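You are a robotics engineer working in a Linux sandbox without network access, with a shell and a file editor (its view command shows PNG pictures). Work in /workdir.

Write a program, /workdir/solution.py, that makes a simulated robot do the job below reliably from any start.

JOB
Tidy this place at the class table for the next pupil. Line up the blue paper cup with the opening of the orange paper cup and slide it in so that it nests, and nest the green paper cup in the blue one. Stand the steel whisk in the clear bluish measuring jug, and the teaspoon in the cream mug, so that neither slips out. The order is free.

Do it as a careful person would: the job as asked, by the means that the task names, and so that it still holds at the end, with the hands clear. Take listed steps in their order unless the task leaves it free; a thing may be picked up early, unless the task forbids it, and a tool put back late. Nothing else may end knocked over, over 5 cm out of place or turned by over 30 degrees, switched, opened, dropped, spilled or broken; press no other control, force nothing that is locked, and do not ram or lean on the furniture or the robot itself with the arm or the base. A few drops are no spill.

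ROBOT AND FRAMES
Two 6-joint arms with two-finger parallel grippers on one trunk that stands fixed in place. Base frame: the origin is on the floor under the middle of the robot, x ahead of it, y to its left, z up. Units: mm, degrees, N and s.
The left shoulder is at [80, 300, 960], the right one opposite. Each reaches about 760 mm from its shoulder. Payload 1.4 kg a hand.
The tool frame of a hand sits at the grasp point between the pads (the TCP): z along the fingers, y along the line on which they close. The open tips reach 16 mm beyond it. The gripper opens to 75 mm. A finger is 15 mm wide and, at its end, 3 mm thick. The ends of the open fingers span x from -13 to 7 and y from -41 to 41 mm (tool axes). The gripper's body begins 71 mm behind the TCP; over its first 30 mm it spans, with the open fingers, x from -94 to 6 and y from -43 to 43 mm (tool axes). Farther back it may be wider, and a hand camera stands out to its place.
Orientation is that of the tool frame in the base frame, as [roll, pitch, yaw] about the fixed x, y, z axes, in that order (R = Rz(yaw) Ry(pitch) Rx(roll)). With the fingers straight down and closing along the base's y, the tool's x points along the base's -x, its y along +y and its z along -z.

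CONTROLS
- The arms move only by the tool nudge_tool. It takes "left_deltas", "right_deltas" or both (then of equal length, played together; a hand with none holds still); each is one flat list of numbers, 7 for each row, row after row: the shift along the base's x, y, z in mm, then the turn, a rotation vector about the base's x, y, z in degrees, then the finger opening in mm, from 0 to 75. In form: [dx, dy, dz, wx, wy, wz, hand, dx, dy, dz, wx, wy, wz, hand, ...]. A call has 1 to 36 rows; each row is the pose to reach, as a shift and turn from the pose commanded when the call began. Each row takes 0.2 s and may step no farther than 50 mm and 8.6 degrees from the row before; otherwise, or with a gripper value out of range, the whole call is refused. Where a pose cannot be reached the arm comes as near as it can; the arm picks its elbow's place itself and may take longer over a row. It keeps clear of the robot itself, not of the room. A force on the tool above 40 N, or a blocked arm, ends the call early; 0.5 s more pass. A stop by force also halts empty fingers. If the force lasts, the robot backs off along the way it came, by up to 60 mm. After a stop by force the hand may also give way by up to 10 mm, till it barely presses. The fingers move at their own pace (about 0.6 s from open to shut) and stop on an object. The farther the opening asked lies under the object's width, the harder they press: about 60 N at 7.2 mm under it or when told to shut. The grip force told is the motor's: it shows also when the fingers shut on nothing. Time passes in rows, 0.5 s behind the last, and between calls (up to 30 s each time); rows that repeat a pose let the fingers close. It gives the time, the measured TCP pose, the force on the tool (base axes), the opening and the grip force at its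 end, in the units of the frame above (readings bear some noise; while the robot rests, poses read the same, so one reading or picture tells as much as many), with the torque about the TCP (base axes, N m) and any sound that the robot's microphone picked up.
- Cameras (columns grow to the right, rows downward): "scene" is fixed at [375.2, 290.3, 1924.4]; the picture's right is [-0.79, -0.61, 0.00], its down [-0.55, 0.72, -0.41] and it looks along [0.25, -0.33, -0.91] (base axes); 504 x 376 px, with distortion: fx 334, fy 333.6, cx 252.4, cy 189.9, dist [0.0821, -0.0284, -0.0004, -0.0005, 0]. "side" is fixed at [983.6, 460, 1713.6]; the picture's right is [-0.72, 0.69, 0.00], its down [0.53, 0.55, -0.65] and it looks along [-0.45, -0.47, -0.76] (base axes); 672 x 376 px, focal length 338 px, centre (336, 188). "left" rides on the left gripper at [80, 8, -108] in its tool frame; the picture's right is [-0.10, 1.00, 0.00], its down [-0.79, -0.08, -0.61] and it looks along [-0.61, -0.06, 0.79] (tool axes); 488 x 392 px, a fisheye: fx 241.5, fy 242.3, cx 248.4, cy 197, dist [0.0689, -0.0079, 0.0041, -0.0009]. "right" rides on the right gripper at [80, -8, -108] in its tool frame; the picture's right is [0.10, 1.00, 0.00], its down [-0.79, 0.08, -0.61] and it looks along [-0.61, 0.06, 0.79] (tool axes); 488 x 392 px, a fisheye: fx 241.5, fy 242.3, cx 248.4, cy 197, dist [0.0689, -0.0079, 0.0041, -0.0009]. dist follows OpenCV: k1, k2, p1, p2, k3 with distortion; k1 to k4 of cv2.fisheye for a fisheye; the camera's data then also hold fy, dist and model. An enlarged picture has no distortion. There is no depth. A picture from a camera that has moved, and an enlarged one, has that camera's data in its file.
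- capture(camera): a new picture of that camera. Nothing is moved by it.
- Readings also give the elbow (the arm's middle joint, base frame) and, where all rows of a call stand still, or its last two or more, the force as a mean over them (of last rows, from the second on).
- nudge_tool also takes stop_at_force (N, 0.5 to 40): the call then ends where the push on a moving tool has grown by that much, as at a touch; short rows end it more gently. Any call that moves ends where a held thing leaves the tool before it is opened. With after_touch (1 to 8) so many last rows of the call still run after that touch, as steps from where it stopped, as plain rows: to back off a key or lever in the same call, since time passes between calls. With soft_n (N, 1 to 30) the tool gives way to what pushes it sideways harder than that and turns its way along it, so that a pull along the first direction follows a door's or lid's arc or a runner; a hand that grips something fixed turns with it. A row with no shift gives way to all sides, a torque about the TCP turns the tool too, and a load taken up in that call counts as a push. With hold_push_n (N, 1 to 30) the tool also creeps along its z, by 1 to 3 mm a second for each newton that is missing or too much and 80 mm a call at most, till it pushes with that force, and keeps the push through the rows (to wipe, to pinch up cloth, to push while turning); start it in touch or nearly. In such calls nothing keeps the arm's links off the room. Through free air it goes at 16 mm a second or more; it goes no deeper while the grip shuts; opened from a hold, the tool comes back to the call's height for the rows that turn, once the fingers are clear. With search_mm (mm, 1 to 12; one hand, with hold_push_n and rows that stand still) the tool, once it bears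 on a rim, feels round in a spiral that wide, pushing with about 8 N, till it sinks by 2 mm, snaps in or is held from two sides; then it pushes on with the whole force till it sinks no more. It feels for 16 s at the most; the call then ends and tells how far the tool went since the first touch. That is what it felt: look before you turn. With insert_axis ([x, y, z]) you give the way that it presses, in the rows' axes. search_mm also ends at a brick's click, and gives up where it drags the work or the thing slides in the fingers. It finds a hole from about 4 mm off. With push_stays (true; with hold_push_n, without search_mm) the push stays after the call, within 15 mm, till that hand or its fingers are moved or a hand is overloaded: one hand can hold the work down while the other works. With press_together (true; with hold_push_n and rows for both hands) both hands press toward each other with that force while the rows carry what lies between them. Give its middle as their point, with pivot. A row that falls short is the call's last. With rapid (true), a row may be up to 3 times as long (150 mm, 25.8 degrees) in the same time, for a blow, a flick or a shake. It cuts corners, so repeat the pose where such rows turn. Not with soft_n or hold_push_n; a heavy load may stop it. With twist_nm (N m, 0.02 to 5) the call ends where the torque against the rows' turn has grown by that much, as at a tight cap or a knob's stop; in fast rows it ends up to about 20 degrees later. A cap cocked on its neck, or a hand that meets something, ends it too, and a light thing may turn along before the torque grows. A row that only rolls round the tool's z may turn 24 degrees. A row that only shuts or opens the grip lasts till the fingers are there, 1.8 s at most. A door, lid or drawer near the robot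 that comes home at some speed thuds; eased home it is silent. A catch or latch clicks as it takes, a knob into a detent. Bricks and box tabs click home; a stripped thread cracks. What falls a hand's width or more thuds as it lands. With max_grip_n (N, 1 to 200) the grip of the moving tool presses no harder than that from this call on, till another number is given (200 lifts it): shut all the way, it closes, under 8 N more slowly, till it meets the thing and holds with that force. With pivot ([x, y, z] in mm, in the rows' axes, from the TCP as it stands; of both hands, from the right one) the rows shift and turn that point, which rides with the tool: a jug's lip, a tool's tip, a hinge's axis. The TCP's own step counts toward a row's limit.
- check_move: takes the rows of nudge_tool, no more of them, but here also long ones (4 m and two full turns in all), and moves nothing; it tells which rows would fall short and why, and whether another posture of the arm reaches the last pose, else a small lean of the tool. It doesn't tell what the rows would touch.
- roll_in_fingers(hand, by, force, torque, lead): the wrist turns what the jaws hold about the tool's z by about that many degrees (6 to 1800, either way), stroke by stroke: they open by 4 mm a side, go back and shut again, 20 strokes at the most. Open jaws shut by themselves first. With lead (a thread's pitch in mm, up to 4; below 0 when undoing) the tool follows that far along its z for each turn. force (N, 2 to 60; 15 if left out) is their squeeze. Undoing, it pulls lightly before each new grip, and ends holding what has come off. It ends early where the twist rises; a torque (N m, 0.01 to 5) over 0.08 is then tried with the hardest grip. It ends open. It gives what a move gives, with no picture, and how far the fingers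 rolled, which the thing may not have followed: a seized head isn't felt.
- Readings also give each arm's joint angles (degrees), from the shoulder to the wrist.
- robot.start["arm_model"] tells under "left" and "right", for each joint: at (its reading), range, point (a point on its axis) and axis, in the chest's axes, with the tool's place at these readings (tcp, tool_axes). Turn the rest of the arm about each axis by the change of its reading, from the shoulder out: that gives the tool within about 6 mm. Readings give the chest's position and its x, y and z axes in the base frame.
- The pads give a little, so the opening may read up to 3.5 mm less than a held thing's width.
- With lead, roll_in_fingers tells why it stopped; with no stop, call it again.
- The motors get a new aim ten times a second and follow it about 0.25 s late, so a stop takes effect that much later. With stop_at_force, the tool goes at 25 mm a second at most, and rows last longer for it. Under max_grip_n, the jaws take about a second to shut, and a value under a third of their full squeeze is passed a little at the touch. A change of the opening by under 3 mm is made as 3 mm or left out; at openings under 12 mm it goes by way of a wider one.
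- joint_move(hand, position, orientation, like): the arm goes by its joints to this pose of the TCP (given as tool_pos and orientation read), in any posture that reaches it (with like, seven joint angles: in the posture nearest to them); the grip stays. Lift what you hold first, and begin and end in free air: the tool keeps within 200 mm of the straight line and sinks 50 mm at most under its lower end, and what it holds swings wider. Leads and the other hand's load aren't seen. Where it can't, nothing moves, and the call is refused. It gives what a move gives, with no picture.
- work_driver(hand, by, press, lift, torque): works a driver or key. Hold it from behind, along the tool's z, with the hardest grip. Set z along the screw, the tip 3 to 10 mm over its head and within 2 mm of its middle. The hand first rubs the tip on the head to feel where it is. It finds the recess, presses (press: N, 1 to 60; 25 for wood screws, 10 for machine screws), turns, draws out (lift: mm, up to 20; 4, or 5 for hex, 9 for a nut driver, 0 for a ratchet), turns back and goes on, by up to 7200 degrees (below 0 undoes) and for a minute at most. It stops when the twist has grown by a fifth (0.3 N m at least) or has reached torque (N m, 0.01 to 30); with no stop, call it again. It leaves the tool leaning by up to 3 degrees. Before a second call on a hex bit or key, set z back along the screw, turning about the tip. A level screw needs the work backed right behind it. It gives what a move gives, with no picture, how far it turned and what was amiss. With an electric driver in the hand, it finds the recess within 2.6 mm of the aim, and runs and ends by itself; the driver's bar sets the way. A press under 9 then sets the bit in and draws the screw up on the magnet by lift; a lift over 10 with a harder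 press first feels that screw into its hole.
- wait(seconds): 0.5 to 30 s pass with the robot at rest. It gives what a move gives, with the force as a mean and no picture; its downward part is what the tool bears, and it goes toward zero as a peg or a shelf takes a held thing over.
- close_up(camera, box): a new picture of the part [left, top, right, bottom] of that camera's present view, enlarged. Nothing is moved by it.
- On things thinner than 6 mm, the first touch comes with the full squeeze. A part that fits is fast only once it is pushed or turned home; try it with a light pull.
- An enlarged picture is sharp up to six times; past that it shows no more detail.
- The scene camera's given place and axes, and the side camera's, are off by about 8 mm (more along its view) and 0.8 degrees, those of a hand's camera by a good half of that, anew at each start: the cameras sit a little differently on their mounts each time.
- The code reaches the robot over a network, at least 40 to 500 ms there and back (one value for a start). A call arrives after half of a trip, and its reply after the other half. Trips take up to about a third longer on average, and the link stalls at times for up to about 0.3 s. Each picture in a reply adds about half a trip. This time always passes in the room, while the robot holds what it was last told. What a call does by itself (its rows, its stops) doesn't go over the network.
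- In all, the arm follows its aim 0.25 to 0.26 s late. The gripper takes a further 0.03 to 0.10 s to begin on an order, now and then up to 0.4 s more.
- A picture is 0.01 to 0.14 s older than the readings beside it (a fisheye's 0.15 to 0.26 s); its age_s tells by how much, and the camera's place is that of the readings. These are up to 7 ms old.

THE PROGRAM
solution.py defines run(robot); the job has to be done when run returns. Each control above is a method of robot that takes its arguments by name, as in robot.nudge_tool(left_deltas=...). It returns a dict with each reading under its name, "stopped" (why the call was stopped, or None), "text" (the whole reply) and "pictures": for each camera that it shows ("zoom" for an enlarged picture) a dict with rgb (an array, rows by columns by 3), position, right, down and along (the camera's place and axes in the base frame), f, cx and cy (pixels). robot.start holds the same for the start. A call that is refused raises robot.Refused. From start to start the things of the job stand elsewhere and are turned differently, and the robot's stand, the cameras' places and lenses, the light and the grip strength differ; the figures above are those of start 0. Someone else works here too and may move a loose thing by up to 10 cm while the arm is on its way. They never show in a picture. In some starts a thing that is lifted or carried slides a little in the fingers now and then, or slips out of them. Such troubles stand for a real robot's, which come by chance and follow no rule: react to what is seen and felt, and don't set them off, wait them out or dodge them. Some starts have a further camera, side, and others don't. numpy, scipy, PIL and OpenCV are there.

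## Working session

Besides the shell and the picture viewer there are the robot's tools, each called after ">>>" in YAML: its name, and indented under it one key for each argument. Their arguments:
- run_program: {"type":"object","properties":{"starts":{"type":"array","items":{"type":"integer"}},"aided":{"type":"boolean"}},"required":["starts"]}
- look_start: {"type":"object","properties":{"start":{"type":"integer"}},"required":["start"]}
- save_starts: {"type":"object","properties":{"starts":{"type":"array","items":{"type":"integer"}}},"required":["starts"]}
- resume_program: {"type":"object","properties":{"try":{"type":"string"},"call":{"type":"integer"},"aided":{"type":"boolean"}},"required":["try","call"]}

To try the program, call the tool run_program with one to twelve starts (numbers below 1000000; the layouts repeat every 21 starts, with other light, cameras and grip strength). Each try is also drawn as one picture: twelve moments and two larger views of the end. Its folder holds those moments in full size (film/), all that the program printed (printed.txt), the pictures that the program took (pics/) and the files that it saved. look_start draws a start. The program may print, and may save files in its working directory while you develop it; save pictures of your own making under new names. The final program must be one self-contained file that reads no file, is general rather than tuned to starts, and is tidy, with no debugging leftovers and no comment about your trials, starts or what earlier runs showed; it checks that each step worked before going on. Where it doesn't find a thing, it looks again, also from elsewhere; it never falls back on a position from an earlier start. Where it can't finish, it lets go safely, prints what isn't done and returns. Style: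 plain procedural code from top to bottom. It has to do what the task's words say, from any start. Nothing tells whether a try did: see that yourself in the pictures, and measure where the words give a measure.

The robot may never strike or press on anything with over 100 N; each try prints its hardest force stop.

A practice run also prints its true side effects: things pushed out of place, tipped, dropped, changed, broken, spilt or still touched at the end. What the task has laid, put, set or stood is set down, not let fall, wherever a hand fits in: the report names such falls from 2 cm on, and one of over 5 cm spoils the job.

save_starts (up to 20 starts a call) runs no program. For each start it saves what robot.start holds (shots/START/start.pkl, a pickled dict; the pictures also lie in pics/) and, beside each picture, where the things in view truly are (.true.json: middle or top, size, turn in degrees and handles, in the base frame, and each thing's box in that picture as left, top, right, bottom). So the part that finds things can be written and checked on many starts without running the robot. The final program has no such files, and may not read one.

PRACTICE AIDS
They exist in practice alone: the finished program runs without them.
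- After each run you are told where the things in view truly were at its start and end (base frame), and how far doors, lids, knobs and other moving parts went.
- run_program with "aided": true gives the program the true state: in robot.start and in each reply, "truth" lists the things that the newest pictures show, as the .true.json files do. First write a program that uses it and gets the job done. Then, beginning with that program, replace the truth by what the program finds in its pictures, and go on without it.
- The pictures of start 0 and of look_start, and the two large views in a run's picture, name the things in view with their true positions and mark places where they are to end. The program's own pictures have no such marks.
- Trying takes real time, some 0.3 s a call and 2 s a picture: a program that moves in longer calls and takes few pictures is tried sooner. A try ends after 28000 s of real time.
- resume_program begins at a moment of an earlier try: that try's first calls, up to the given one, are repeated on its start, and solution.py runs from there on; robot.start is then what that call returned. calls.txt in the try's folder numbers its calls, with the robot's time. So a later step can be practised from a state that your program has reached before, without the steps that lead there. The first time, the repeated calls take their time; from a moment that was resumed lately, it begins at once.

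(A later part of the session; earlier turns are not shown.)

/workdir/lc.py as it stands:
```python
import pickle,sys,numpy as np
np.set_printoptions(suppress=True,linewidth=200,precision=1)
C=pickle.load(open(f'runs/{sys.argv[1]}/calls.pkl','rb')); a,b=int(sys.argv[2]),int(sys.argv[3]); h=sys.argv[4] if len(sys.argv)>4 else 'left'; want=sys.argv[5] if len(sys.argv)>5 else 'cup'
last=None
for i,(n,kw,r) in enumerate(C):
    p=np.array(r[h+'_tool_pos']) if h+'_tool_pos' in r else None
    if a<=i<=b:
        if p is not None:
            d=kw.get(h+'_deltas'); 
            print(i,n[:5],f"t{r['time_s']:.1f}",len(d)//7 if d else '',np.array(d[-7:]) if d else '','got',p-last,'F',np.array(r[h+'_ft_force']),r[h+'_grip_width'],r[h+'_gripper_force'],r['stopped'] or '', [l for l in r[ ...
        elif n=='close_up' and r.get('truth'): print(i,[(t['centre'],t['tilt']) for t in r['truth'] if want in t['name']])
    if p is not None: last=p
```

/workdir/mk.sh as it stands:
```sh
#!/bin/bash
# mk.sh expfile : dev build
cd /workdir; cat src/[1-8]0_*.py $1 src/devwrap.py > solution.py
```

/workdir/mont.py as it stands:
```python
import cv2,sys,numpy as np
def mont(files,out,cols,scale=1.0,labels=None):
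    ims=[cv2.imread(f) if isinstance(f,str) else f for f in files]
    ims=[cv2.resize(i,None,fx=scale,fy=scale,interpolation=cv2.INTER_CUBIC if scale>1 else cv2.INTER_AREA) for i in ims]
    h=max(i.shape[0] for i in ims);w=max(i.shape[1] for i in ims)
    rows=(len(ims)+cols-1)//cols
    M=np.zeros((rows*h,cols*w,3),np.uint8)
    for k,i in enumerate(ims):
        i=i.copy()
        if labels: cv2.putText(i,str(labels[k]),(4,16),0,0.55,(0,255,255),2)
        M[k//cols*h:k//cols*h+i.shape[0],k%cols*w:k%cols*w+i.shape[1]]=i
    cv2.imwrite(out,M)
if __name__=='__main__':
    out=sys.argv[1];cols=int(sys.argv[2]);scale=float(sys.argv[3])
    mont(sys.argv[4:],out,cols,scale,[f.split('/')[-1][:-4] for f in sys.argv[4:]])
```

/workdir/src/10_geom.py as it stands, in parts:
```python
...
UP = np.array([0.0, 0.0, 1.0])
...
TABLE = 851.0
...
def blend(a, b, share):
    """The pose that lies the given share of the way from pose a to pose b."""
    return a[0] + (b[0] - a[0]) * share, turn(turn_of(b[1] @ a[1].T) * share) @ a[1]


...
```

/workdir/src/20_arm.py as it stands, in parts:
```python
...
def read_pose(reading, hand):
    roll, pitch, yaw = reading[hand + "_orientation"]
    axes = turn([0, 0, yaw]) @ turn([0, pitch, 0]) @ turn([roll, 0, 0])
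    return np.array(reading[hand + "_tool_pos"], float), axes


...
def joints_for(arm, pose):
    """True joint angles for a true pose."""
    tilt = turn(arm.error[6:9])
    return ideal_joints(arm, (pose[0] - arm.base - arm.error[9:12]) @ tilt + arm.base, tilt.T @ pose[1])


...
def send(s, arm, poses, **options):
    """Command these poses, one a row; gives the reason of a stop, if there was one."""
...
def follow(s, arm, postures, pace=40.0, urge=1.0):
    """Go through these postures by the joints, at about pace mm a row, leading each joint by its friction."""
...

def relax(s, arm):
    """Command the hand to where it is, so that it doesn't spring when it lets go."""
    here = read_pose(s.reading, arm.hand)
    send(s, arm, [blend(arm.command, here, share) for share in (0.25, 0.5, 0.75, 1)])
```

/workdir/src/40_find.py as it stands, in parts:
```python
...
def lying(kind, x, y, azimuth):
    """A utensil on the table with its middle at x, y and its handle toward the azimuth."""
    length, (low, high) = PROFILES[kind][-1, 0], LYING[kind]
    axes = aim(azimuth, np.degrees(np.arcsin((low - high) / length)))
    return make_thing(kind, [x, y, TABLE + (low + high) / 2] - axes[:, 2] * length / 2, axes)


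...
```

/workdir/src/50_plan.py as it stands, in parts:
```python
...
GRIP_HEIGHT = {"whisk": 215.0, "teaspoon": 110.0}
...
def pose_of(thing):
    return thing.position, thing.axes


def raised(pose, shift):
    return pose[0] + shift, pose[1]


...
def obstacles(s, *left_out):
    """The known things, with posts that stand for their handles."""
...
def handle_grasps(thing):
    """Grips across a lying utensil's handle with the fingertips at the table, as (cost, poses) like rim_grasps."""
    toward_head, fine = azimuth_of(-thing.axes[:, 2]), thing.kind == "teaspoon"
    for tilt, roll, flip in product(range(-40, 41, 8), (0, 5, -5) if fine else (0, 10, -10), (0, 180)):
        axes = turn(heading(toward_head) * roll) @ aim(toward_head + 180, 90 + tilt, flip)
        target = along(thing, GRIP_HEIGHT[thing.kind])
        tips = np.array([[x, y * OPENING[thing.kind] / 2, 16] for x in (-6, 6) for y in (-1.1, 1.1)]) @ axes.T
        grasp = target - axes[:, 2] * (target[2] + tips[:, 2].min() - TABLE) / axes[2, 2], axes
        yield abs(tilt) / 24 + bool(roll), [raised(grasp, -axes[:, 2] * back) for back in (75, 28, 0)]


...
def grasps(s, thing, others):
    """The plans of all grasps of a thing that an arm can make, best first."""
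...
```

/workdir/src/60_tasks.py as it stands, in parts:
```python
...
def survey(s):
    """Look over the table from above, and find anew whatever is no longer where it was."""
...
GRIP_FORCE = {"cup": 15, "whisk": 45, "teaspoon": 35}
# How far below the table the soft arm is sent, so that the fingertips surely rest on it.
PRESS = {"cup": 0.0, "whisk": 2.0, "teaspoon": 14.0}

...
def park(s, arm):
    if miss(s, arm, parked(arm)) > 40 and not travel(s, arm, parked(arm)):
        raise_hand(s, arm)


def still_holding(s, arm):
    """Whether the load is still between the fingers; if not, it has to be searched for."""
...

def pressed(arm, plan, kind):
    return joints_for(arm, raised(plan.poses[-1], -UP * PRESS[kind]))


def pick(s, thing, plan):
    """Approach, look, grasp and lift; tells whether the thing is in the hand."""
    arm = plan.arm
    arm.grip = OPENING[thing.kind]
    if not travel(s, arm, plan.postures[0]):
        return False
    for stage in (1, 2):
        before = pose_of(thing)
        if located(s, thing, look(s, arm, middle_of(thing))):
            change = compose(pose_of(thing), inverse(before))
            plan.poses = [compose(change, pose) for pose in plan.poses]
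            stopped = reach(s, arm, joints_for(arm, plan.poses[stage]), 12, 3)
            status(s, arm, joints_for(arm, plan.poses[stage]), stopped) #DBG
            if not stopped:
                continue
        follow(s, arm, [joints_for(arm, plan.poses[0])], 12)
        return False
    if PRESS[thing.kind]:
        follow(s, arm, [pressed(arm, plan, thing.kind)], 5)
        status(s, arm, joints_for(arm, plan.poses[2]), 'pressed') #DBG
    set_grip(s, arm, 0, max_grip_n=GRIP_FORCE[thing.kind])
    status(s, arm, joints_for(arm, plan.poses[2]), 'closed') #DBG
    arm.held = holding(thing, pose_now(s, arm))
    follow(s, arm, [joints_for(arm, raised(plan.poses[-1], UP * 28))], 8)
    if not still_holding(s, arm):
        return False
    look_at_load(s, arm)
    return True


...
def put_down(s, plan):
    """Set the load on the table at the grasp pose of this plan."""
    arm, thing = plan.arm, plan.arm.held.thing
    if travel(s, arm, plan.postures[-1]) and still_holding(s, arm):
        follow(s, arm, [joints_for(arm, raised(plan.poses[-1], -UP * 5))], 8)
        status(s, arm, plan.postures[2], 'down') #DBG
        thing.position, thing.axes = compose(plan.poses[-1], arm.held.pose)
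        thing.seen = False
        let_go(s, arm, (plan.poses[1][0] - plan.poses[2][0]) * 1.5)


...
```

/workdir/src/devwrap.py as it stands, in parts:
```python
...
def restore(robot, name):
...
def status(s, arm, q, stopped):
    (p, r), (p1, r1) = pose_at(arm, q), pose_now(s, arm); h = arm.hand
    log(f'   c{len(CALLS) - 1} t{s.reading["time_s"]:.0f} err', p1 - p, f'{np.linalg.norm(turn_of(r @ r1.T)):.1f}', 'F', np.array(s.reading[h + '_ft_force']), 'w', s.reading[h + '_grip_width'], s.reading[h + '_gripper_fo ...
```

>>> resume_program:
  try: "006_start0"
  call: 49
  aided: true

```text
start 0: the program ran to its end; ended at 337 s after 165 calls; force stops 0; side effects: whisk is still touched; picture: runs/012_start0/film.png
truly, at the start (base frame, mm): paper cup middle [519.0, 199.0, 902.0], turned -97.0 degrees; paper cup middle [650.0, 98.0, 902.0], turned 20.0 degrees; paper cup middle [732.0, 290.0, 902.0], turned -148.0 degrees; whisk middle [435.0, -214.0, 877.0], turned 48.0 degrees; measuring jug middle [692.0, -283.0, 924.0], turned 127.0 degrees; teaspoon middle [417.0, 49.0, 857.0], turned -71.0 degrees; mug middle [738.0, -74.0, 899.0], turned 31.0 degrees; lidded tub middle [660.0, 540.0, 884.0], turned -164.0 degrees; lidded tub lid middle [660.0, 540.0, 916.0], turned -164.0 degrees; baking mat middle [650.0, 553.0, 851.0], its own corners [[400.0, 898.0, 851.0], [400.0, 208.0, 851.0], [900.0, 208.0, 851.0], [900.0, 898.0, 851.0]], 100% lying open; baking mat middle [655.0, -155.0, 851.0], its own corners [[405.0, 185.0, 851.0], [405.0, -495.0, 851.0], [905.0, -495.0, 851.0], [905.0, 185.0, 851.0]], 100% lying open; sealed glove box middle [470.0, -330.0, 512.0], turned -85.0 degrees
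truly, at the end (base frame, mm): paper cup middle [519.0, 199.0, 902.0], turned -97.0 degrees; paper cup middle [643.0, 93.0, 902.0], turned 19.0 degrees; paper cup middle [732.0, 290.0, 902.0], turned -148.0 degrees; whisk middle [188.0, -504.0, 1092.0], turned 108.0 degrees; measuring jug middle [690.0, -282.0, 924.0], turned 126.0 degrees; teaspoon middle [398.0, 61.0, 858.0], turned -74.0 degrees; mug middle [738.0, -74.0, 899.0], turned 31.0 degrees
```

```bash
cd /workdir && grep -v '    ~' runs/012_start0/log.txt | cut -c1-220; grep '    ~' runs/012_start0/log.txt | head -14 | cut -c1-200
```

```text
SURVEY c10 unseen [] clutter []
PLAN teaspoon (np.float64(2.8), 'right') (0.3, 'left', array([383. ,  20.8, 867.7]))
 [1] c16 located teaspoon mv [-1.2  1.6 -0. ] 0.6d L0.85 [1.  0.6 1.1 0.8 1.4 1.  0.9] [] T[ 0 -4 -1] z857 t8/94
   c18 t134 err [-0.6  1.3 -0.3] 0.5 F [-0.8 -0.8 -1.6] w 26.4 0.0 
 [2] c21 located teaspoon mv [-0.7  0.2 -0. ] 0.0d L0.97 [1.2 0.8 1.1 0.7 1.5 1.  1. ] [] T[ 0 -4 -1] z857 t8/94
   c23 t140 err [-1.2 -0.2  1.9] 0.1 F [-3.4  2.5  2.8] w 26.4 0.0 
   c24 t141 err [-0.7  0.1  1.6] 0.5 F [ 2.5 -1.6 10.7] w 26.1 0.0 pressed
   c25 t144 err [ 4.3 -0.6  1.3] 1.9 F [ 0.4 -0.7  8. ] w 7.8 36.2 closed
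  lost load stopped in row 10 (left hand): the held thing left the tool; the commanded pose is now the measured one
SURVEY c38 unseen [] clutter []
PLAN teaspoon (np.float64(3.2), 'right') (0.3, 'left', array([383. ,  20.8, 867.7]))
 [3] c42 located teaspoon mv [-2.   0.2 -0. ] 0.4d L0.92 [0.9 0.6 0.9 0.6 1.3 1.1 1.4] [1.5 1.4] T[ 0 -2  0] z858 t13/94
   c43 t177 err [ 0.8 -0.1 -1.4] 0.3 F [ 0.9 -0.2  1.9] w 26.1 0.1 
 [4] c46 located teaspoon mv [ 1.2 -1.9 -0. ] 2.1d L1.03 [0.1 0.6 1.3 1.3 1.2 1.3 1. ] [] T[-1  0  0] z858 t13/94
   c47 t181 err [-0.1  1.5  2.1] 0.3 F [ 3.9 -2.5  4.2] w 26.1 0.1 
   c48 t182 err [-0.2  1.1  1.4] 0.3 F [ 3.7 -2.2 10.7] w 25.8 0.1 pressed
   c49 t185 err [6.1 2.  1.3] 2.4 F [-2.   2.   8.5] w 1.5 37.0 closed
 [5] c53 held teaspoon mv [ 1.9 -3.7  0.1] 5.4d L0.00 [-0.   0.9] [] T[2 4 2] z886 t87/87
SURVEY c66 unseen [] clutter []
PLAN teaspoon (np.float64(2.9), 'right') (0.3, 'left', array([389. ,  18.2, 837.4]))
 [6] c72 located teaspoon mv [-2.9  2.3  0. ] 1.2d L0.41 [0.1 0.3 0.  0.8 0.7 0.7 1.1] [0.9] T[-12  13 -26] z858 t18/87
SURVEY c85 unseen [] clutter []
PLAN whisk (np.float64(4.0), 'right') (0.0, 'right', array([ 443.3, -301.8,  867. ]))
 [7] c89 located whisk mv [0.5 0.  0. ] 2.2d L0.91 [0.7 0.7 1.2 1.  1.4 1.2 0.5 0.9] [1.2 1.1 1.2 1.1 1.2 0.9 0.1] T[-1  0  7] z877 t1/94
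   c92 t247 err [ 2.3  0.1 -1.6] 0.3 F [3.3 0.9 0.6] w 44.1 0.0 
 [8] c95 located whisk mv [2.4 1.3 0. ] 0.7d L0.86 [0.3 0.8 0.5 1.3 1.2 0.8 1.2] [1.3 1.1 1.1 1.1] T[-3 -2  7] z877 t1/94
   c96 t251 err [ 2.7 -0.3  0.5] 0.5 F [ 0.5 -0.2  4.1] w 43.8 0.0 
   c97 t252 err [ 3.  -1.4  0.8] 0.2 F [3.4 0.3 2.5] w 44.1 0.0 pressed
   c98 t254 err [ 7.1 -2.2  0.7] 1.3 F [2.1 0.4 1.4] w 19.5 41.5 closed
 [9] c102 held whisk mv [ 4.4 -3.9  1.9] 1.9d L0.77 [0.7 1.  0.3 0.8 1. ] [1.2 0.9 1.3 1.2 0.6] T[-2 -3  5] z900 t2/91
   c105 t264 err [7.  0.2 0.4] 0.2 F [7.2 1.3 6.7] w 19.5 41.0 down
SURVEY c119 unseen [] clutter []
PLAN whisk (np.float64(0.3), 'right') None
 [10] c123 located whisk mv [0.2 1.7 0. ] 0.4d L1.01 [1.2 0.7 1.3 1.1 0.  0.4] [1.3 0.9 1.1 1.  1.  1.2 1.4] T[1 1 7] z877 t0/94
   c125 t295 err [ 0.7 -0.8 -0.5] 0.3 F [-0.7 -1.  -1.8] w 44.4 0.0 
 [11] c128 located whisk mv [2.  1.7 0. ] 0.9d L0.95 [ 1.4  1.1  1.3 -0.3] [0.9 0.9 1.  1.4 1.1 1.1 0.5] T[-1 -1  7] z877 t0/94
   c131 t302 err [ 3.7 -0.4  1. ] 0.9 F [ 2.9 -0.7  3.1] w 43.5 0.0 
   c132 t303 err [ 3.9 -0.6  0.8] 0.9 F [ 3.3 -1.9  5.3] w 43.5 0.0 pressed
   c133 t305 err [ 3.  -0.2  0.7] 1.0 F [ 1.  -0.3  3.4] w 19.8 40.9 closed
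 [12] c137 held whisk mv [-0.6 -1.1  0.9] 1.4d L0.87 [0.9 0.7 1.2 0.9] [0.7 0.9 1.1 1.4 0.9 0.8 1.5] T[ 0 -2  2] z896 t5/91
 [13] c144 held whisk mv [ 7.2 -1.   1.6] 4.3d L0.94 [ 1.3  1.   0.7 -0.1  0.7] [1.2 1.5 1.4 1.4 1.3 1.1 1.1 0.7] T[-6  1 -3] z1126 t87/24
 [14] c144 located jug mv [0.1 1.2 0. ] 0.0d L0.00 [] [0.7 1.5] T[-1 -2  0] z924 t0/0
SURVEY c156 unseen [] clutter []
PLAN whisk None None
SURVEY c165 unseen [] clutter []
    ~ c10 located cup mv [-0.  -0.1  0. ] 0.0d L1.49 T[-2 -1  0] z902 t0/0
    ~ c10 located cup mv [ 1.6 -0.4  0. ] 0.0d L1.32 T[-2 -1  0] z902 t0/0
    ~ c10 located cup mv [-1.5  0.5  0. ] 0.0d L1.30 T[-2 -1  0] z902 t0/0
    ~ c10 located jug mv [ 0.8 -0.5  0. ] 0.0d L1.11 T[-25  11   0] z924 t0/0
    ~ c10 located mug mv [0.3 0.8 0. ] 0.0d L1.21 T[-6 10  0] z899 t0/0
    ~ c10 located whisk mv [-0.8 -0.8  0. ] 1.9d L1.10 T[ 0 -1  7] z877 t1/94
    ~ c10 located teaspoon mv [-0.3  1.1 -0. ] 0.6d L1.29 T[-2 -2 -1] z857 t8/94
    ~ c38 located cup mv [ 0.1 -0.2  0. ] 0.0d L1.48 T[-2 -1  0] z902 t0/0
    ~ c38 located cup mv [-3.  -1.9  0. ] 0.0d L1.29 T[-2 -1  0] z902 t0/0
    ~ c38 located cup mv [0. 0. 0.] 0.0d L1.30 T[-2 -1  0] z902 t0/0
    ~ c38 located jug mv [ 0.1 -0.2  0. ] 0.0d L1.13 T[-1 -1  0] z924 t0/0
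    ~ c38 located mug mv [-0. -0.  0.] 0.0d L1.21 T[-3  0  0] z899 t0/0
    ~ c38 located whisk mv [ 0.1 -0.1  0. ] 0.1d L1.05 T[ 0 -1  7] z877 t0/94
    ~ c38 located teaspoon mv [-0.7  0.7 -0. ] 0.5d L1.17 T[-2 -2  0] z858 t13/94
```

```bash
cd /workdir && python3 lc.py 012_start0 22 28 left spoon | cut -c1-200; python3 lc.py 012_start0 47 73 left spoon | cut -c1-200;  python3 mont.py v/a.jpg 2 1.0 runs/012_start0/look0[2459]*.jpg runs/012_start0/look1[34]*.jpg
```

```text
22 nudge t138.3 5 [ -3.5  -4.1 -42.    1.    1.2   0.1  26. ] got [ -0.8  -6.4 -25.5] F [ 1.8 -1.2  3.6] 26.4 0.1  
23 nudge t139.5 2 [ 3.3  0.9  1.5 -0.5 -0.2 -0.1 26. ] got [ 0.7  1.2 -0.2] F [-3.4  2.5  2.8] 26.4 0.0  
24 nudge t141.2 5 [ -2.4   0.7 -15.6   0.4   0.3   0.   26. ] got [ 0.5  0.3 -0.4] F [ 2.5 -1.6 10.7] 26.1 0.0  
25 nudge t143.5 3 [0. 0. 0. 0. 0. 0. 0.] got [ 5.1 -0.7 -0.2] F [ 0.4 -0.7  8. ] 7.8 36.2  
26 nudge t146.6 10 [ 2.7 -1.7 55.8 -1.  -1.1 -0.   0. ] got [-4.9  1.2 25.7] F [ 0.4 -0.1  0. ] 0.0 46.0 stopped in row 10 (left hand): the held thing left the tool; the commanded pose is now the meas
27 nudge t148.3 4 [-54.5  34.2  92.    0.2   0.3   0.    0. ] got [-51.2  34.   89.8] F [ 4.6 -1.8  2. ] 0.0 45.9  
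28 nudge t152.7 18 [-154.6  429.2  168.4   -3.2  -44.2  127.2    0. ] got [-158.2  429.2  168. ] F [ 1.1  1.1 -1. ] 0.0 46.0  
47 nudge t180.7 4 [  1.2  -6.3 -27.8  -0.   -0.1   2.2  26. ] got [  1.   -4.9 -24.2] F [ 3.9 -2.5  4.2] 26.1 0.1  
48 nudge t182.4 5 [ -0.6  -0.6 -14.2  -0.4   0.3  -0.3  26. ] got [-0.1 -0.4 -0.7] F [ 3.7 -2.2 10.7] 25.8 0.1  
49 nudge t184.6 3 [0. 0. 0. 0. 0. 0. 0.] got [ 6.4  0.8 -0.1] F [-2.   2.   8.5] 1.5 37.0  
50 nudge t187.6 11 [ 2.7 -1.6 55.6 -1.  -1.1  0.2  0. ] got [-6.1  0.2 26.7] F [ 0.9  0.  -2.6] 1.5 37.0  
51 wait t188.8   got [0.  0.  0.1] F [ 1.1  0.1 -2.1] 1.5 36.5  
53 [([415.0, 49.0, 886.0], 87)]
54 nudge t191.5 3 [ 0.7  4.5 40.4  0.5 -0.1  0.   0. ] got [-0.6  3.  42.1] F [ 1.9 -1.3  0.9] 0.0 46.0 stopped in row 3 (left hand): the held thing left the tool; the commanded pose is now the measur
55 nudge t193.3 4 [-54.   34.6  41.9   0.2   0.3   0.    0. ] got [-51.4  34.3  39.2] F [ 2.9 -0.2  0.2] 0.0 46.1  
56 nudge t197.7 18 [-76.  399.3 149.4  -2.7 -33.5  97.5   0. ] got [-78.2 399.5 147.5] F [1.8 0.6 1.9] 0.0 46.0  
57 nudge t199.5 5 [-71.6  33.1  25.9   3.2  -4.8  18.5   0. ] got [-70.5  32.   25.6] F [ 1.4  1.  -0.7] 0.0 45.9  
58 [([398.0, 61.0, 858.0], 18)]
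59 [([398.0, 61.0, 858.0], 18)]
60 [([398.0, 61.0, 858.0], 18)]
61 [([398.0, 61.0, 858.0], 18)]
62 [([398.0, 61.0, 858.0], 18)]
63 [([398.0, 61.0, 858.0], 18)]
64 [([398.0, 61.0, 858.0], 18)]
65 [([398.0, 61.0, 858.0], 18)]
66 [([398.0, 61.0, 858.0], 18)]
67 nudge t214.8 18 [ 172.7 -372.2 -156.3   -5.    36.  -100.4   26. ] got [ 172.4 -370.  -149.5] F [-2.1  0.7 -0.7] 26.1 0.0  
68 nudge t216.4 4 [-32.5 -63.8 -22.6   2.2   3.8 -15.6  26. ] got [-32.7 -64.9 -22.1] F [-2.2  1.7 -0.4] 26.1 0.0  
69 nudge t217.9 4 [ 58.1 -34.5 -36.7  -0.7  -2.1   0.7  26. ] got [ 55.4 -33.3 -37.2] F [-4.7  1.9 -2.4] 26.1 0.1  
70 wait t219.2   got [0.1 0.  0. ] F [-5.3  3.3 -2.3] 26.1 0.1  
72 [([398.0, 61.0, 858.0], 18)]
73 nudge t221.2 2 [-5.4  0.1  5.2 -0.2 -0.1 -0.1 26. ] got [-1.6 -0.6 -0.4] F [ 3.4 -2.7  1.1] 26.1 0.1  
```

View /workdir/v/a.jpg

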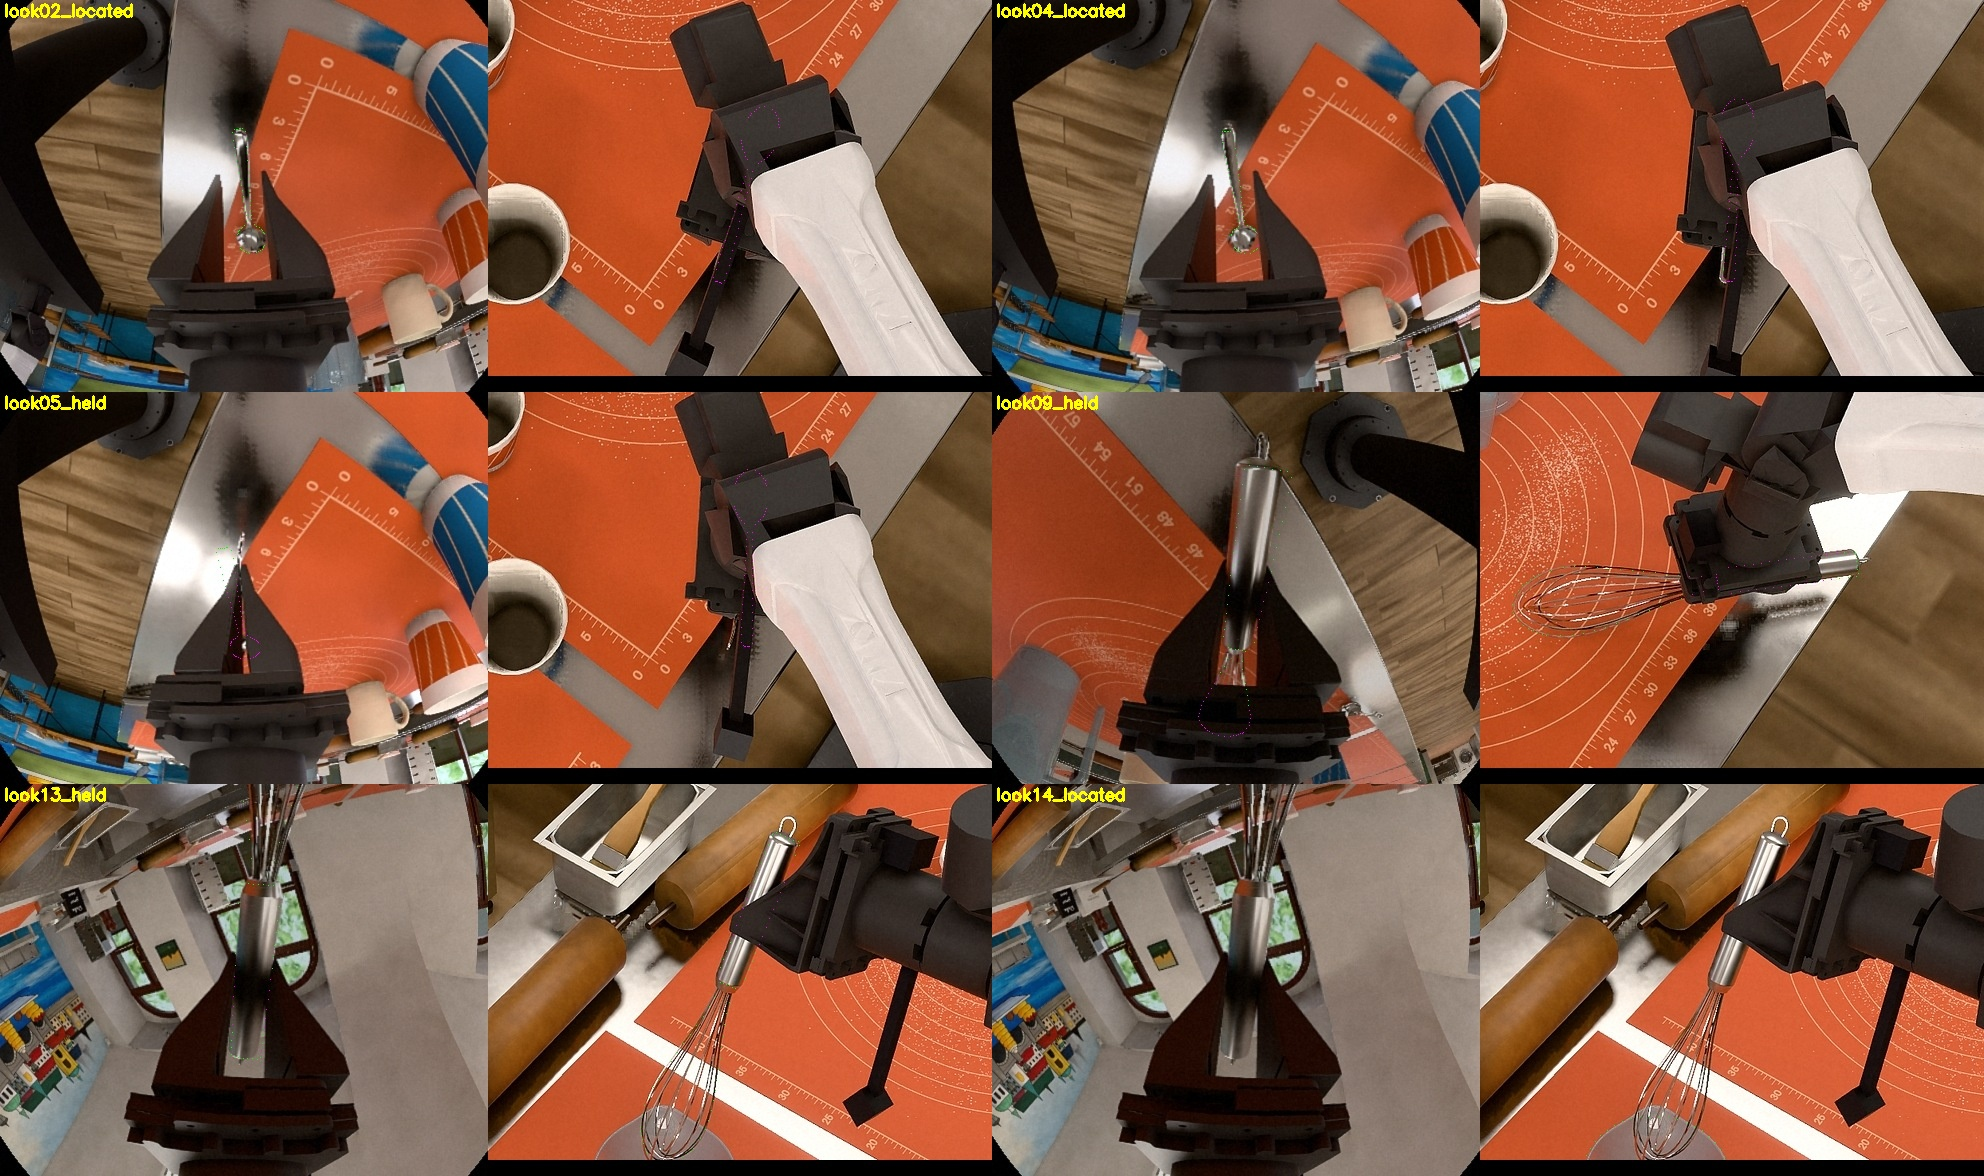

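```bash
cd /workdir && cat > src/exp7.py <<'E'
import sys
def tr(robot):
    t=[t for t in robot.close_up(camera='scene',box=[0,0,504,376])['truth'] if t['name']=='teaspoon']
    return t and (t[0]['centre'],t[0]['yaw'],t[0]['tilt'])
def run(robot):
    s=restore(robot,'/workdir/runs/006_start5/state2.pkl')
    th=s.things['teaspoon']
    for force,H in ((10,110),(18,110),(35,110),(10,95),(18,125)):
        GRIP_FORCE['teaspoon']=force; GRIP_HEIGHT['teaspoon']=H
        survey(s)
        plan=[g for g in grasps(s,th,obstacles(s,th))][0]; arm=plan.arm; h=arm.hand
        print('force',force,H,plan.cost,h,tr(robot))
        ok=pick(s,th,plan)
        def rep(tag,st): print('  ',tag,s.reading[h+'_grip_width'],s.reading[h+'_gripper_force'],st and st[:18],tr(robot))
        rep('picked',s.reading['stopped'])
        if ok:
            for up in (70,30,70):
                st=follow(s,arm,[joints_for(arm,raised(plan.poses[-1],UP*up))],28); rep(up,st)
                if st: break
            if still_holding(s,arm): put_down(s,plan)
        park(s,arm)
E
./mk.sh src/exp7.py
```

```text
(no output)
```

>>> resume_program:
  try: "006_start5"
  call: 46
  aided: true

```text
start 5: the program ran to its end; ended at 335 s after 167 calls; force stops 0; side effects: none; picture: runs/013_start5/film.png
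truly, at the start (base frame, mm): paper cup middle [446.0, -2.0, 902.0], turned 2.0 degrees; paper cup middle [568.0, 43.0, 902.0], turned 47.0 degrees; paper cup middle [609.0, 193.0, 902.0], turned 167.0 degrees; whisk middle [361.0, -291.0, 877.0], turned -71.0 degrees; measuring jug middle [730.0, -321.0, 924.0], turned 51.0 degrees; teaspoon middle [362.0, -102.0, 858.0], turned 174.0 degrees; mug middle [737.0, -127.0, 899.0], turned -141.0 degrees; lidded tub middle [610.0, 440.0, 884.0], turned -164.0 degrees; lidded tub lid middle [610.0, 440.0, 916.0], turned -164.0 degrees; baking mat middle [600.0, 453.0, 851.0], its own corners [[350.0, 798.0, 851.0], [350.0, 108.0, 851.0], [850.0, 108.0, 851.0], [850.0, 798.0, 851.0]], 100% lying open; baking mat middle [605.0, -255.0, 851.0], its own corners [[355.0, 85.0, 851.0], [355.0, -595.0, 851.0], [855.0, -595.0, 851.0], [855.0, 85.0, 851.0]], 100% lying open; sealed glove box middle [420.0, -430.0, 512.0], turned -85.0 degrees
truly, at the end (base frame, mm): paper cup middle [445.0, -11.0, 902.0], turned 2.0 degrees; paper cup middle [565.0, 37.0, 902.0], turned 48.0 degrees; paper cup middle [609.0, 193.0, 902.0], turned 167.0 degrees; whisk middle [365.0, -289.0, 877.0], turned -70.0 degrees; measuring jug middle [730.0, -321.0, 924.0], turned 51.0 degrees; teaspoon middle [364.0, -107.0, 858.0], turned 173.0 degrees; mug middle [737.0, -127.0, 899.0], turned -141.0 degrees
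force 10 110 0.3333333333333333 right ([362.0, -102.0, 858.0], 174.0, 13)
   picked 7.9 6.8 None ([361.0, -102.0, 880.0], 171.0, 15)
   70 0.0 4.0 stopped in row 1 ( ([367.0, -93.0, 858.0], 163.0, 18)
force 18 110 0.3333333333333333 right ([367.0, -93.0, 858.0], 163.0, 18)
   picked 1.7 21.6 None ([367.0, -97.0, 887.0], 172.0, 92)
   70 1.7 21.2 None ([367.0, -97.0, 929.0], 172.0, 92)
   30 1.7 21.3 None ([367.0, -97.0, 887.0], 172.0, 92)
   70 1.7 21.3 None ([367.0, -97.0, 929.0], 171.0, 92)
force 35 110 0.8663397713023722 right ([366.0, -107.0, 858.0], 178.0, 6)
   picked 7.2 37.0 None ([364.0, -107.0, 884.0], 177.0, 3)
   70 7.2 37.3 None ([363.0, -107.0, 925.0], 177.0, 3)
   30 7.2 36.8 None ([364.0, -107.0, 884.0], 177.0, 3)
   70 7.2 37.3 None ([363.0, -108.0, 925.0], 177.0, 3)
force 10 95 0.7192603059894973 right ([366.0, -108.0, 858.0], 177.0, 5)
   picked 7.0 23.9 None ([363.0, -108.0, 882.0], 177.0, 2)
   70 7.0 23.3 None ([363.0, -108.0, 925.0], 177.0, 3)
   30 7.0 24.1 None ([364.0, -107.0, 883.0], 177.0, 3)
   70 7.0 23.9 None ([363.0, -108.0, 925.0], 177.0, 3)
force 18 125 0.7322801424205669 right ([364.0, -106.0, 858.0], 177.0, 18)
   picked 1.9 21.8 None ([364.0, -98.0, 888.0], 173.0, 93)
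   70 1.9 21.0 None ([363.0, -99.0, 929.0], 173.0, 93)
   30 1.9 21.2 None ([365.0, -98.0, 888.0], 173.0, 93)
   70 1.9 21.4 None ([363.0, -99.0, 929.0], 173.0, 93)
```

```bash
cd /workdir && grep -E 'pressed|closed|down' runs/013_start5/log.txt; python3 - <<'E'
import pickle
C=pickle.load(open('/workdir/runs/013_start5/calls.pkl','rb'))
last=None
for i,(n,kw,r) in enumerate(C):
    if r.get('truth') and kw.get('box')==[0,0,504,376]:
        x=[(t['centre'][:2]) for t in r['truth'] if t['name'] in('paper cup','whisk')]+[t.get('corners') or {k:v for k,v in t.items() if 'corner' in k or 'open' in k} for t in r['truth'] if t['name']=='baking mat' and t['centre'][1]<0]
        if x!=last: print(i,x)
        last=x
E
sed -i 's/006_start5/006_start0/; s/((10,110),(18,110),(35,110),(10,95),(18,125))/((35,110),(25,100),(35,95),(20,100),(35,110))/' src/exp7.py; ./mk.sh src/exp7.py
```

```text
   c18 t126 err [-0.7  0.3  1.9] 0.4 F [ 4.1  2.2 10.8] w 26.2 0.0 pressed
   c19 t128 err [-0.3  0.2  1.9] 0.7 F [ 0.3  0.7 10.3] w 8.2 7.8 closed
   c44 t162 err [-1.3  0.8  1.8] 0.4 F [ 1.   0.5 10.4] w 25.9 0.1 pressed
   c45 t166 err [-0.8  0.5  1.8] 0.6 F [ 2.2  0.6 10.6] w 1.7 22.5 closed
   c58 t180 err [ 0.9 -1.4  2.4] 0.7 F [4.2 2.6 7. ] w 1.7 21.8 down
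   c79 t211 err [-0.3  0.7  2. ] 0.5 F [ 2.2  0.8 12.2] w 25.9 0.3 pressed
   c80 t213 err [2.1 0.2 2. ] 1.0 F [-0.2  0.9 10.7] w 7.2 37.1 closed
   c93 t227 err [ 1.7 -2.   2.6] 2.3 F [2.8 2.1 7.2] w 7.2 37.1 down
   c114 t259 err [0.6 1.3 2. ] 0.5 F [ 1.7  1.7 12.1] w 24.2 0.6 pressed
   c115 t261 err [2.3 0.4 1.9] 1.1 F [-1.1 -1.8 10.7] w 7.0 23.9 closed
   c128 t275 err [ 1.1 -1.7  2.4] 2.2 F [-0.6 -0.1  5.6] w 7.0 23.9 down
   c149 t308 err [-0.1  0.1  1.8] 0.7 F [-1.1 -1.4 10. ] w 25.9 0.2 pressed
   c150 t311 err [-0.4 -0.5  2. ] 0.9 F [-0.9 -0.6  9.8] w 1.9 22.0 closed
   c163 t325 err [ 1.7 -1.1  2.1] 1.7 F [5.2 3.9 8. ] w 1.9 21.3 down
8 [[446.0, -2.0], [568.0, 43.0], [609.0, 193.0], [361.0, -291.0]]
24 [[445.0, -5.0], [567.0, 41.0], [609.0, 193.0], [365.0, -289.0], [[353.0, -590.0, 851.0], [852.0, -595.0, 851.0], [854.0, 85.0, 851.0], [357.0, 81.0, 851.0]]]
34 [[445.0, -5.0], [567.0, 41.0], [609.0, 193.0], [365.0, -289.0]]
50 [[445.0, -6.0], [566.0, 40.0], [609.0, 193.0], [365.0, -289.0], [[352.0, -589.0, 851.0], [852.0, -595.0, 851.0], [854.0, 85.0, 851.0], [357.0, 80.0, 851.0]]]
69 [[444.0, -9.0], [565.0, 38.0], [609.0, 193.0], [365.0, -289.0]]
85 [[444.0, -9.0], [565.0, 38.0], [609.0, 193.0], [365.0, -289.0], [[352.0, -589.0, 851.0], [852.0, -595.0, 851.0], [852.0, 85.0, 851.0], [354.0, 77.0, 851.0]]]
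104 [[444.0, -11.0], [565.0, 37.0], [609.0, 193.0], [365.0, -289.0]]
120 [[445.0, -11.0], [565.0, 37.0], [609.0, 193.0], [365.0, -289.0], [[352.0, -589.0, 851.0], [852.0, -595.0, 851.0], [852.0, 85.0, 851.0], [354.0, 74.0, 851.0]]]
139 [[445.0, -11.0], [565.0, 37.0], [609.0, 193.0], [365.0, -289.0]]
155 [[445.0, -11.0], [565.0, 37.0], [609.0, 193.0], [365.0, -289.0], [[352.0, -589.0, 851.0], [852.0, -595.0, 851.0], [852.0, 85.0, 851.0], [354.0, 74.0, 851.0]]]
```

>>> resume_program:
  try: "006_start0"
  call: 49
  aided: true

```text
start 0: the program ran to its end; ended at 360 s after 196 calls; force stops 0; side effects: none; picture: runs/014_start0/film.png
truly, at the start (base frame, mm): paper cup middle [519.0, 199.0, 902.0], turned -97.0 degrees; paper cup middle [650.0, 98.0, 902.0], turned 20.0 degrees; paper cup middle [732.0, 290.0, 902.0], turned -148.0 degrees; whisk middle [435.0, -214.0, 877.0], turned 48.0 degrees; measuring jug middle [692.0, -283.0, 924.0], turned 127.0 degrees; teaspoon middle [417.0, 49.0, 857.0], turned -71.0 degrees; mug middle [738.0, -74.0, 899.0], turned 31.0 degrees; lidded tub middle [660.0, 540.0, 884.0], turned -164.0 degrees; lidded tub lid middle [660.0, 540.0, 916.0], turned -164.0 degrees; baking mat middle [650.0, 553.0, 851.0], its own corners [[400.0, 898.0, 851.0], [400.0, 208.0, 851.0], [900.0, 208.0, 851.0], [900.0, 898.0, 851.0]], 100% lying open; baking mat middle [655.0, -155.0, 851.0], its own corners [[405.0, 185.0, 851.0], [405.0, -495.0, 851.0], [905.0, -495.0, 851.0], [905.0, 185.0, 851.0]], 100% lying open; sealed glove box middle [470.0, -330.0, 512.0], turned -85.0 degrees
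truly, at the end (base frame, mm): paper cup middle [519.0, 199.0, 902.0], turned -96.0 degrees; paper cup middle [644.0, 94.0, 902.0], turned 20.0 degrees; paper cup middle [732.0, 290.0, 902.0], turned -148.0 degrees; whisk middle [436.0, -215.0, 877.0], turned 47.0 degrees; measuring jug middle [692.0, -283.0, 924.0], turned 127.0 degrees; teaspoon middle [409.0, 54.0, 858.0], turned -72.0 degrees; mug middle [738.0, -74.0, 899.0], turned 31.0 degrees
force 35 110 0.3333333333333333 left ([417.0, 49.0, 857.0], -71.0, 8)
   picked 7.5 34.1 None ([411.0, 49.0, 885.0], -74.0, 13)
   70 7.5 34.7 None ([411.0, 50.0, 926.0], -74.0, 13)
   30 7.5 34.6 None ([414.0, 48.0, 882.0], -74.0, 13)
   70 7.5 34.6 None ([414.0, 49.0, 923.0], -74.0, 13)
force 25 100 0.3333333333333333 left ([414.0, 49.0, 858.0], -74.0, 13)
   picked 0.0 31.8 stopped in row 10  ([410.0, 54.0, 858.0], -72.0, 1)
force 35 95 0.3333333333333333 left ([410.0, 54.0, 858.0], -72.0, 1)
   picked 6.6 42.8 None ([407.0, 56.0, 883.0], -73.0, 1)
   70 6.6 42.5 None ([408.0, 55.0, 925.0], -73.0, 1)
   30 6.6 42.6 None ([409.0, 55.0, 885.0], -73.0, 1)
   70 6.6 42.3 None ([408.0, 56.0, 923.0], -73.0, 1)
force 20 100 0.3333333333333333 left ([410.0, 55.0, 858.0], -72.0, 1)
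   picked 7.2 44.5 None ([408.0, 56.0, 884.0], -73.0, 2)
   70 7.2 44.0 None ([406.0, 57.0, 924.0], -73.0, 2)
   30 7.2 44.6 None ([407.0, 56.0, 883.0], -73.0, 2)
   70 7.2 45.0 None ([405.0, 57.0, 925.0], -73.0, 2)
force 35 110 0.3333333333333333 left ([409.0, 55.0, 858.0], -72.0, 5)
   picked 7.5 46.5 None ([407.0, 54.0, 884.0], -73.0, 2)
   70 7.5 46.8 None ([407.0, 54.0, 924.0], -73.0, 2)
   30 7.5 46.5 None ([409.0, 53.0, 885.0], -73.0, 2)
   70 7.5 46.6 None ([406.0, 55.0, 926.0], -73.0, 2)
```

```bash
cd /workdir && python3 - <<'E'
p='src/20_arm.py'; t=open(p).read()
a=t.index('def relax(')
t=t[:a]+'''def relax(s, arm, sink=0.0):
    """Command the hand to where it is, so that it neither presses nor springs when it lets go."""
    position, axes = read_pose(s.reading, arm.hand)
    send(s, arm, [blend(arm.command, (position - UP * sink, axes), share) for share in (0.25, 0.5, 0.75, 1)])
'''
open(p,'w').write(t)
p='src/50_plan.py'; t=open(p).read()
t=t.replace("tips[:, 2].min() - TABLE) / axes[2, 2]","tips[:, 2].min() - TABLE - (2 if fine else 3)) / axes[2, 2]")
open(p,'w').write(t)
p='src/60_tasks.py'; t=open(p).read()
t=t.replace('''PRESS = {"cup": 0.0, "whisk": 2.0, "teaspoon": 14.0}''','PRESS = 9.0')
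t=t.replace('''def pressed(arm, plan, kind):
    return joints_for(arm, raised(plan.poses[-1], -UP * PRESS[kind]))


''','')
t=t.replace('''    if PRESS[thing.kind]:
        follow(s, arm, [pressed(arm, plan, thing.kind)], 5)
        status(s, arm, joints_for(arm, plan.poses[2]), 'pressed') #DBG
''','''    if thing.kind == "teaspoon":
        follow(s, arm, [joints_for(arm, raised(plan.poses[-1], -UP * PRESS))], 5)
        status(s, arm, joints_for(arm, plan.poses[2]), 'pressed') #DBG
        relax(s, arm, 2)
''')
t=t.replace("raised(plan.poses[-1], -UP * 5))], 8)","raised(plan.poses[-1], -UP * 2))], 8)")
open(p,'w').write(t)
E
cat > src/exp7.py <<'E'
import sys
def tr(robot):
    t=[t for t in robot.close_up(camera='scene',box=[0,0,504,376])['truth'] if t['name']=='teaspoon']
    return t and (t[0]['centre'],t[0]['yaw'],t[0]['tilt'])
def run(robot):
    s=restore(robot,'/workdir/runs/006_start0/state2.pkl')
    th=s.things['teaspoon']; survey(s)
    for force,H in ((35,85),(35,100),(35,75))*4:
        GRIP_FORCE['teaspoon']=force; GRIP_HEIGHT['teaspoon']=H
        t=tr(robot); th.position,th.axes=pose_of(lying('teaspoon',*t[0][:2],t[1]+180))
        plan=[g for g in grasps(s,th,obstacles(s,th))][0]; arm=plan.arm; h=arm.hand
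        out=f'F{force} H{H} c{plan.cost:.1f} tilt{t[2]} '
        ok=pick(s,th,plan)
        def rep(): return f"| {s.reading[h+'_grip_width']} {s.reading[h+'_gripper_force']} {'LOST' if s.reading['stopped'] else ''} "
        out+=rep()
        if ok:
            for up in (70,30):
                st=follow(s,arm,[joints_for(arm,raised(plan.poses[-1],UP*up))],28); out+=rep()
                if st: break
            out+=str(tr(robot))
            if still_holding(s,arm): put_down(s,plan)
        print(out)
E
./mk.sh src/exp7.py
```

```text
(no output)
```

>>> resume_program:
  try: "006_start0"
  call: 49
  aided: true

```text
start 0: the program ran to its end; ended at 477 s after 313 calls; force stops 0; side effects: none; picture: runs/015_start0/film.png
truly, at the start (base frame, mm): paper cup middle [519.0, 199.0, 902.0], turned -97.0 degrees; paper cup middle [650.0, 98.0, 902.0], turned 20.0 degrees; paper cup middle [732.0, 290.0, 902.0], turned -148.0 degrees; whisk middle [435.0, -214.0, 877.0], turned 48.0 degrees; measuring jug middle [692.0, -283.0, 924.0], turned 127.0 degrees; teaspoon middle [417.0, 49.0, 857.0], turned -71.0 degrees; mug middle [738.0, -74.0, 899.0], turned 31.0 degrees; lidded tub middle [660.0, 540.0, 884.0], turned -164.0 degrees; lidded tub lid middle [660.0, 540.0, 916.0], turned -164.0 degrees; baking mat middle [650.0, 553.0, 851.0], its own corners [[400.0, 898.0, 851.0], [400.0, 208.0, 851.0], [900.0, 208.0, 851.0], [900.0, 898.0, 851.0]], 100% lying open; baking mat middle [655.0, -155.0, 851.0], its own corners [[405.0, 185.0, 851.0], [405.0, -495.0, 851.0], [905.0, -495.0, 851.0], [905.0, 185.0, 851.0]], 100% lying open; sealed glove box middle [470.0, -330.0, 512.0], turned -85.0 degrees
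truly, at the end (base frame, mm): paper cup middle [519.0, 199.0, 902.0], turned -97.0 degrees; paper cup middle [645.0, 94.0, 902.0], turned 20.0 degrees; paper cup middle [732.0, 290.0, 902.0], turned -148.0 degrees; whisk middle [435.0, -215.0, 877.0], turned 47.0 degrees; measuring jug middle [692.0, -283.0, 924.0], turned 127.0 degrees; teaspoon middle [413.0, 44.0, 858.0], turned -64.0 degrees; mug middle [738.0, -74.0, 899.0], turned 31.0 degrees; baking mat middle [654.0, -156.0, 851.0], its own corners [[400.0, 176.0, 851.0], [405.0, -495.0, 851.0], [905.0, -494.0, 851.0], [900.0, 186.0, 851.0]], 100% lying open
F35 H85 c0.3 tilt8 | 6.0 56.0  | 6.0 55.5  | 6.0 55.4  ([416.0, 48.0, 885.0], -70.0, 6)
F35 H100 c0.3 tilt5 | 6.9 38.8  | 6.9 38.8  | 6.9 38.6  ([417.0, 48.0, 880.0], -69.0, 14)
F35 H75 c0.3 tilt18 | 5.4 37.0  | 5.4 37.4  | 5.4 36.2  ([417.0, 43.0, 889.0], -70.0, 15)
F35 H85 c0.3 tilt18 | 6.3 55.6  | 6.3 56.0  | 6.3 55.4  ([417.0, 41.0, 890.0], -68.0, 3)
F35 H100 c0.3 tilt1 | 6.9 36.8  | 6.9 36.4  | 6.9 36.9  ([418.0, 45.0, 886.0], -66.0, 5)
F35 H75 c0.3 tilt7 | 5.4 36.5  | 5.4 36.0  | 5.4 37.1  ([417.0, 42.0, 888.0], -65.0, 6)
F35 H85 c0.3 tilt1 | 6.0 37.0  | 6.0 37.0  | 6.0 37.1  ([419.0, 44.0, 888.0], -66.0, 14)
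F35 H100 c0.3 tilt5 | 6.9 39.0  | 6.9 39.0  | 6.9 39.0  ([412.0, 44.0, 886.0], -66.0, 4)
F35 H75 c0.3 tilt5 | 5.4 36.6  | 5.4 37.2  | 5.4 37.0  ([411.0, 45.0, 886.0], -66.0, 3)
F35 H85 c0.3 tilt1 | 6.0 36.9  | 6.0 36.7  | 6.0 36.5  ([412.0, 45.0, 886.0], -65.0, 1)
F35 H100 c0.3 tilt1 | 6.9 38.6  | 6.9 38.3  | 6.9 38.3  ([411.0, 45.0, 883.0], -64.0, 2)
F35 H75 c0.3 tilt1 | 5.4 37.0  | 5.4 36.9  | 5.4 37.1  ([414.0, 44.0, 888.0], -65.0, 2)
```

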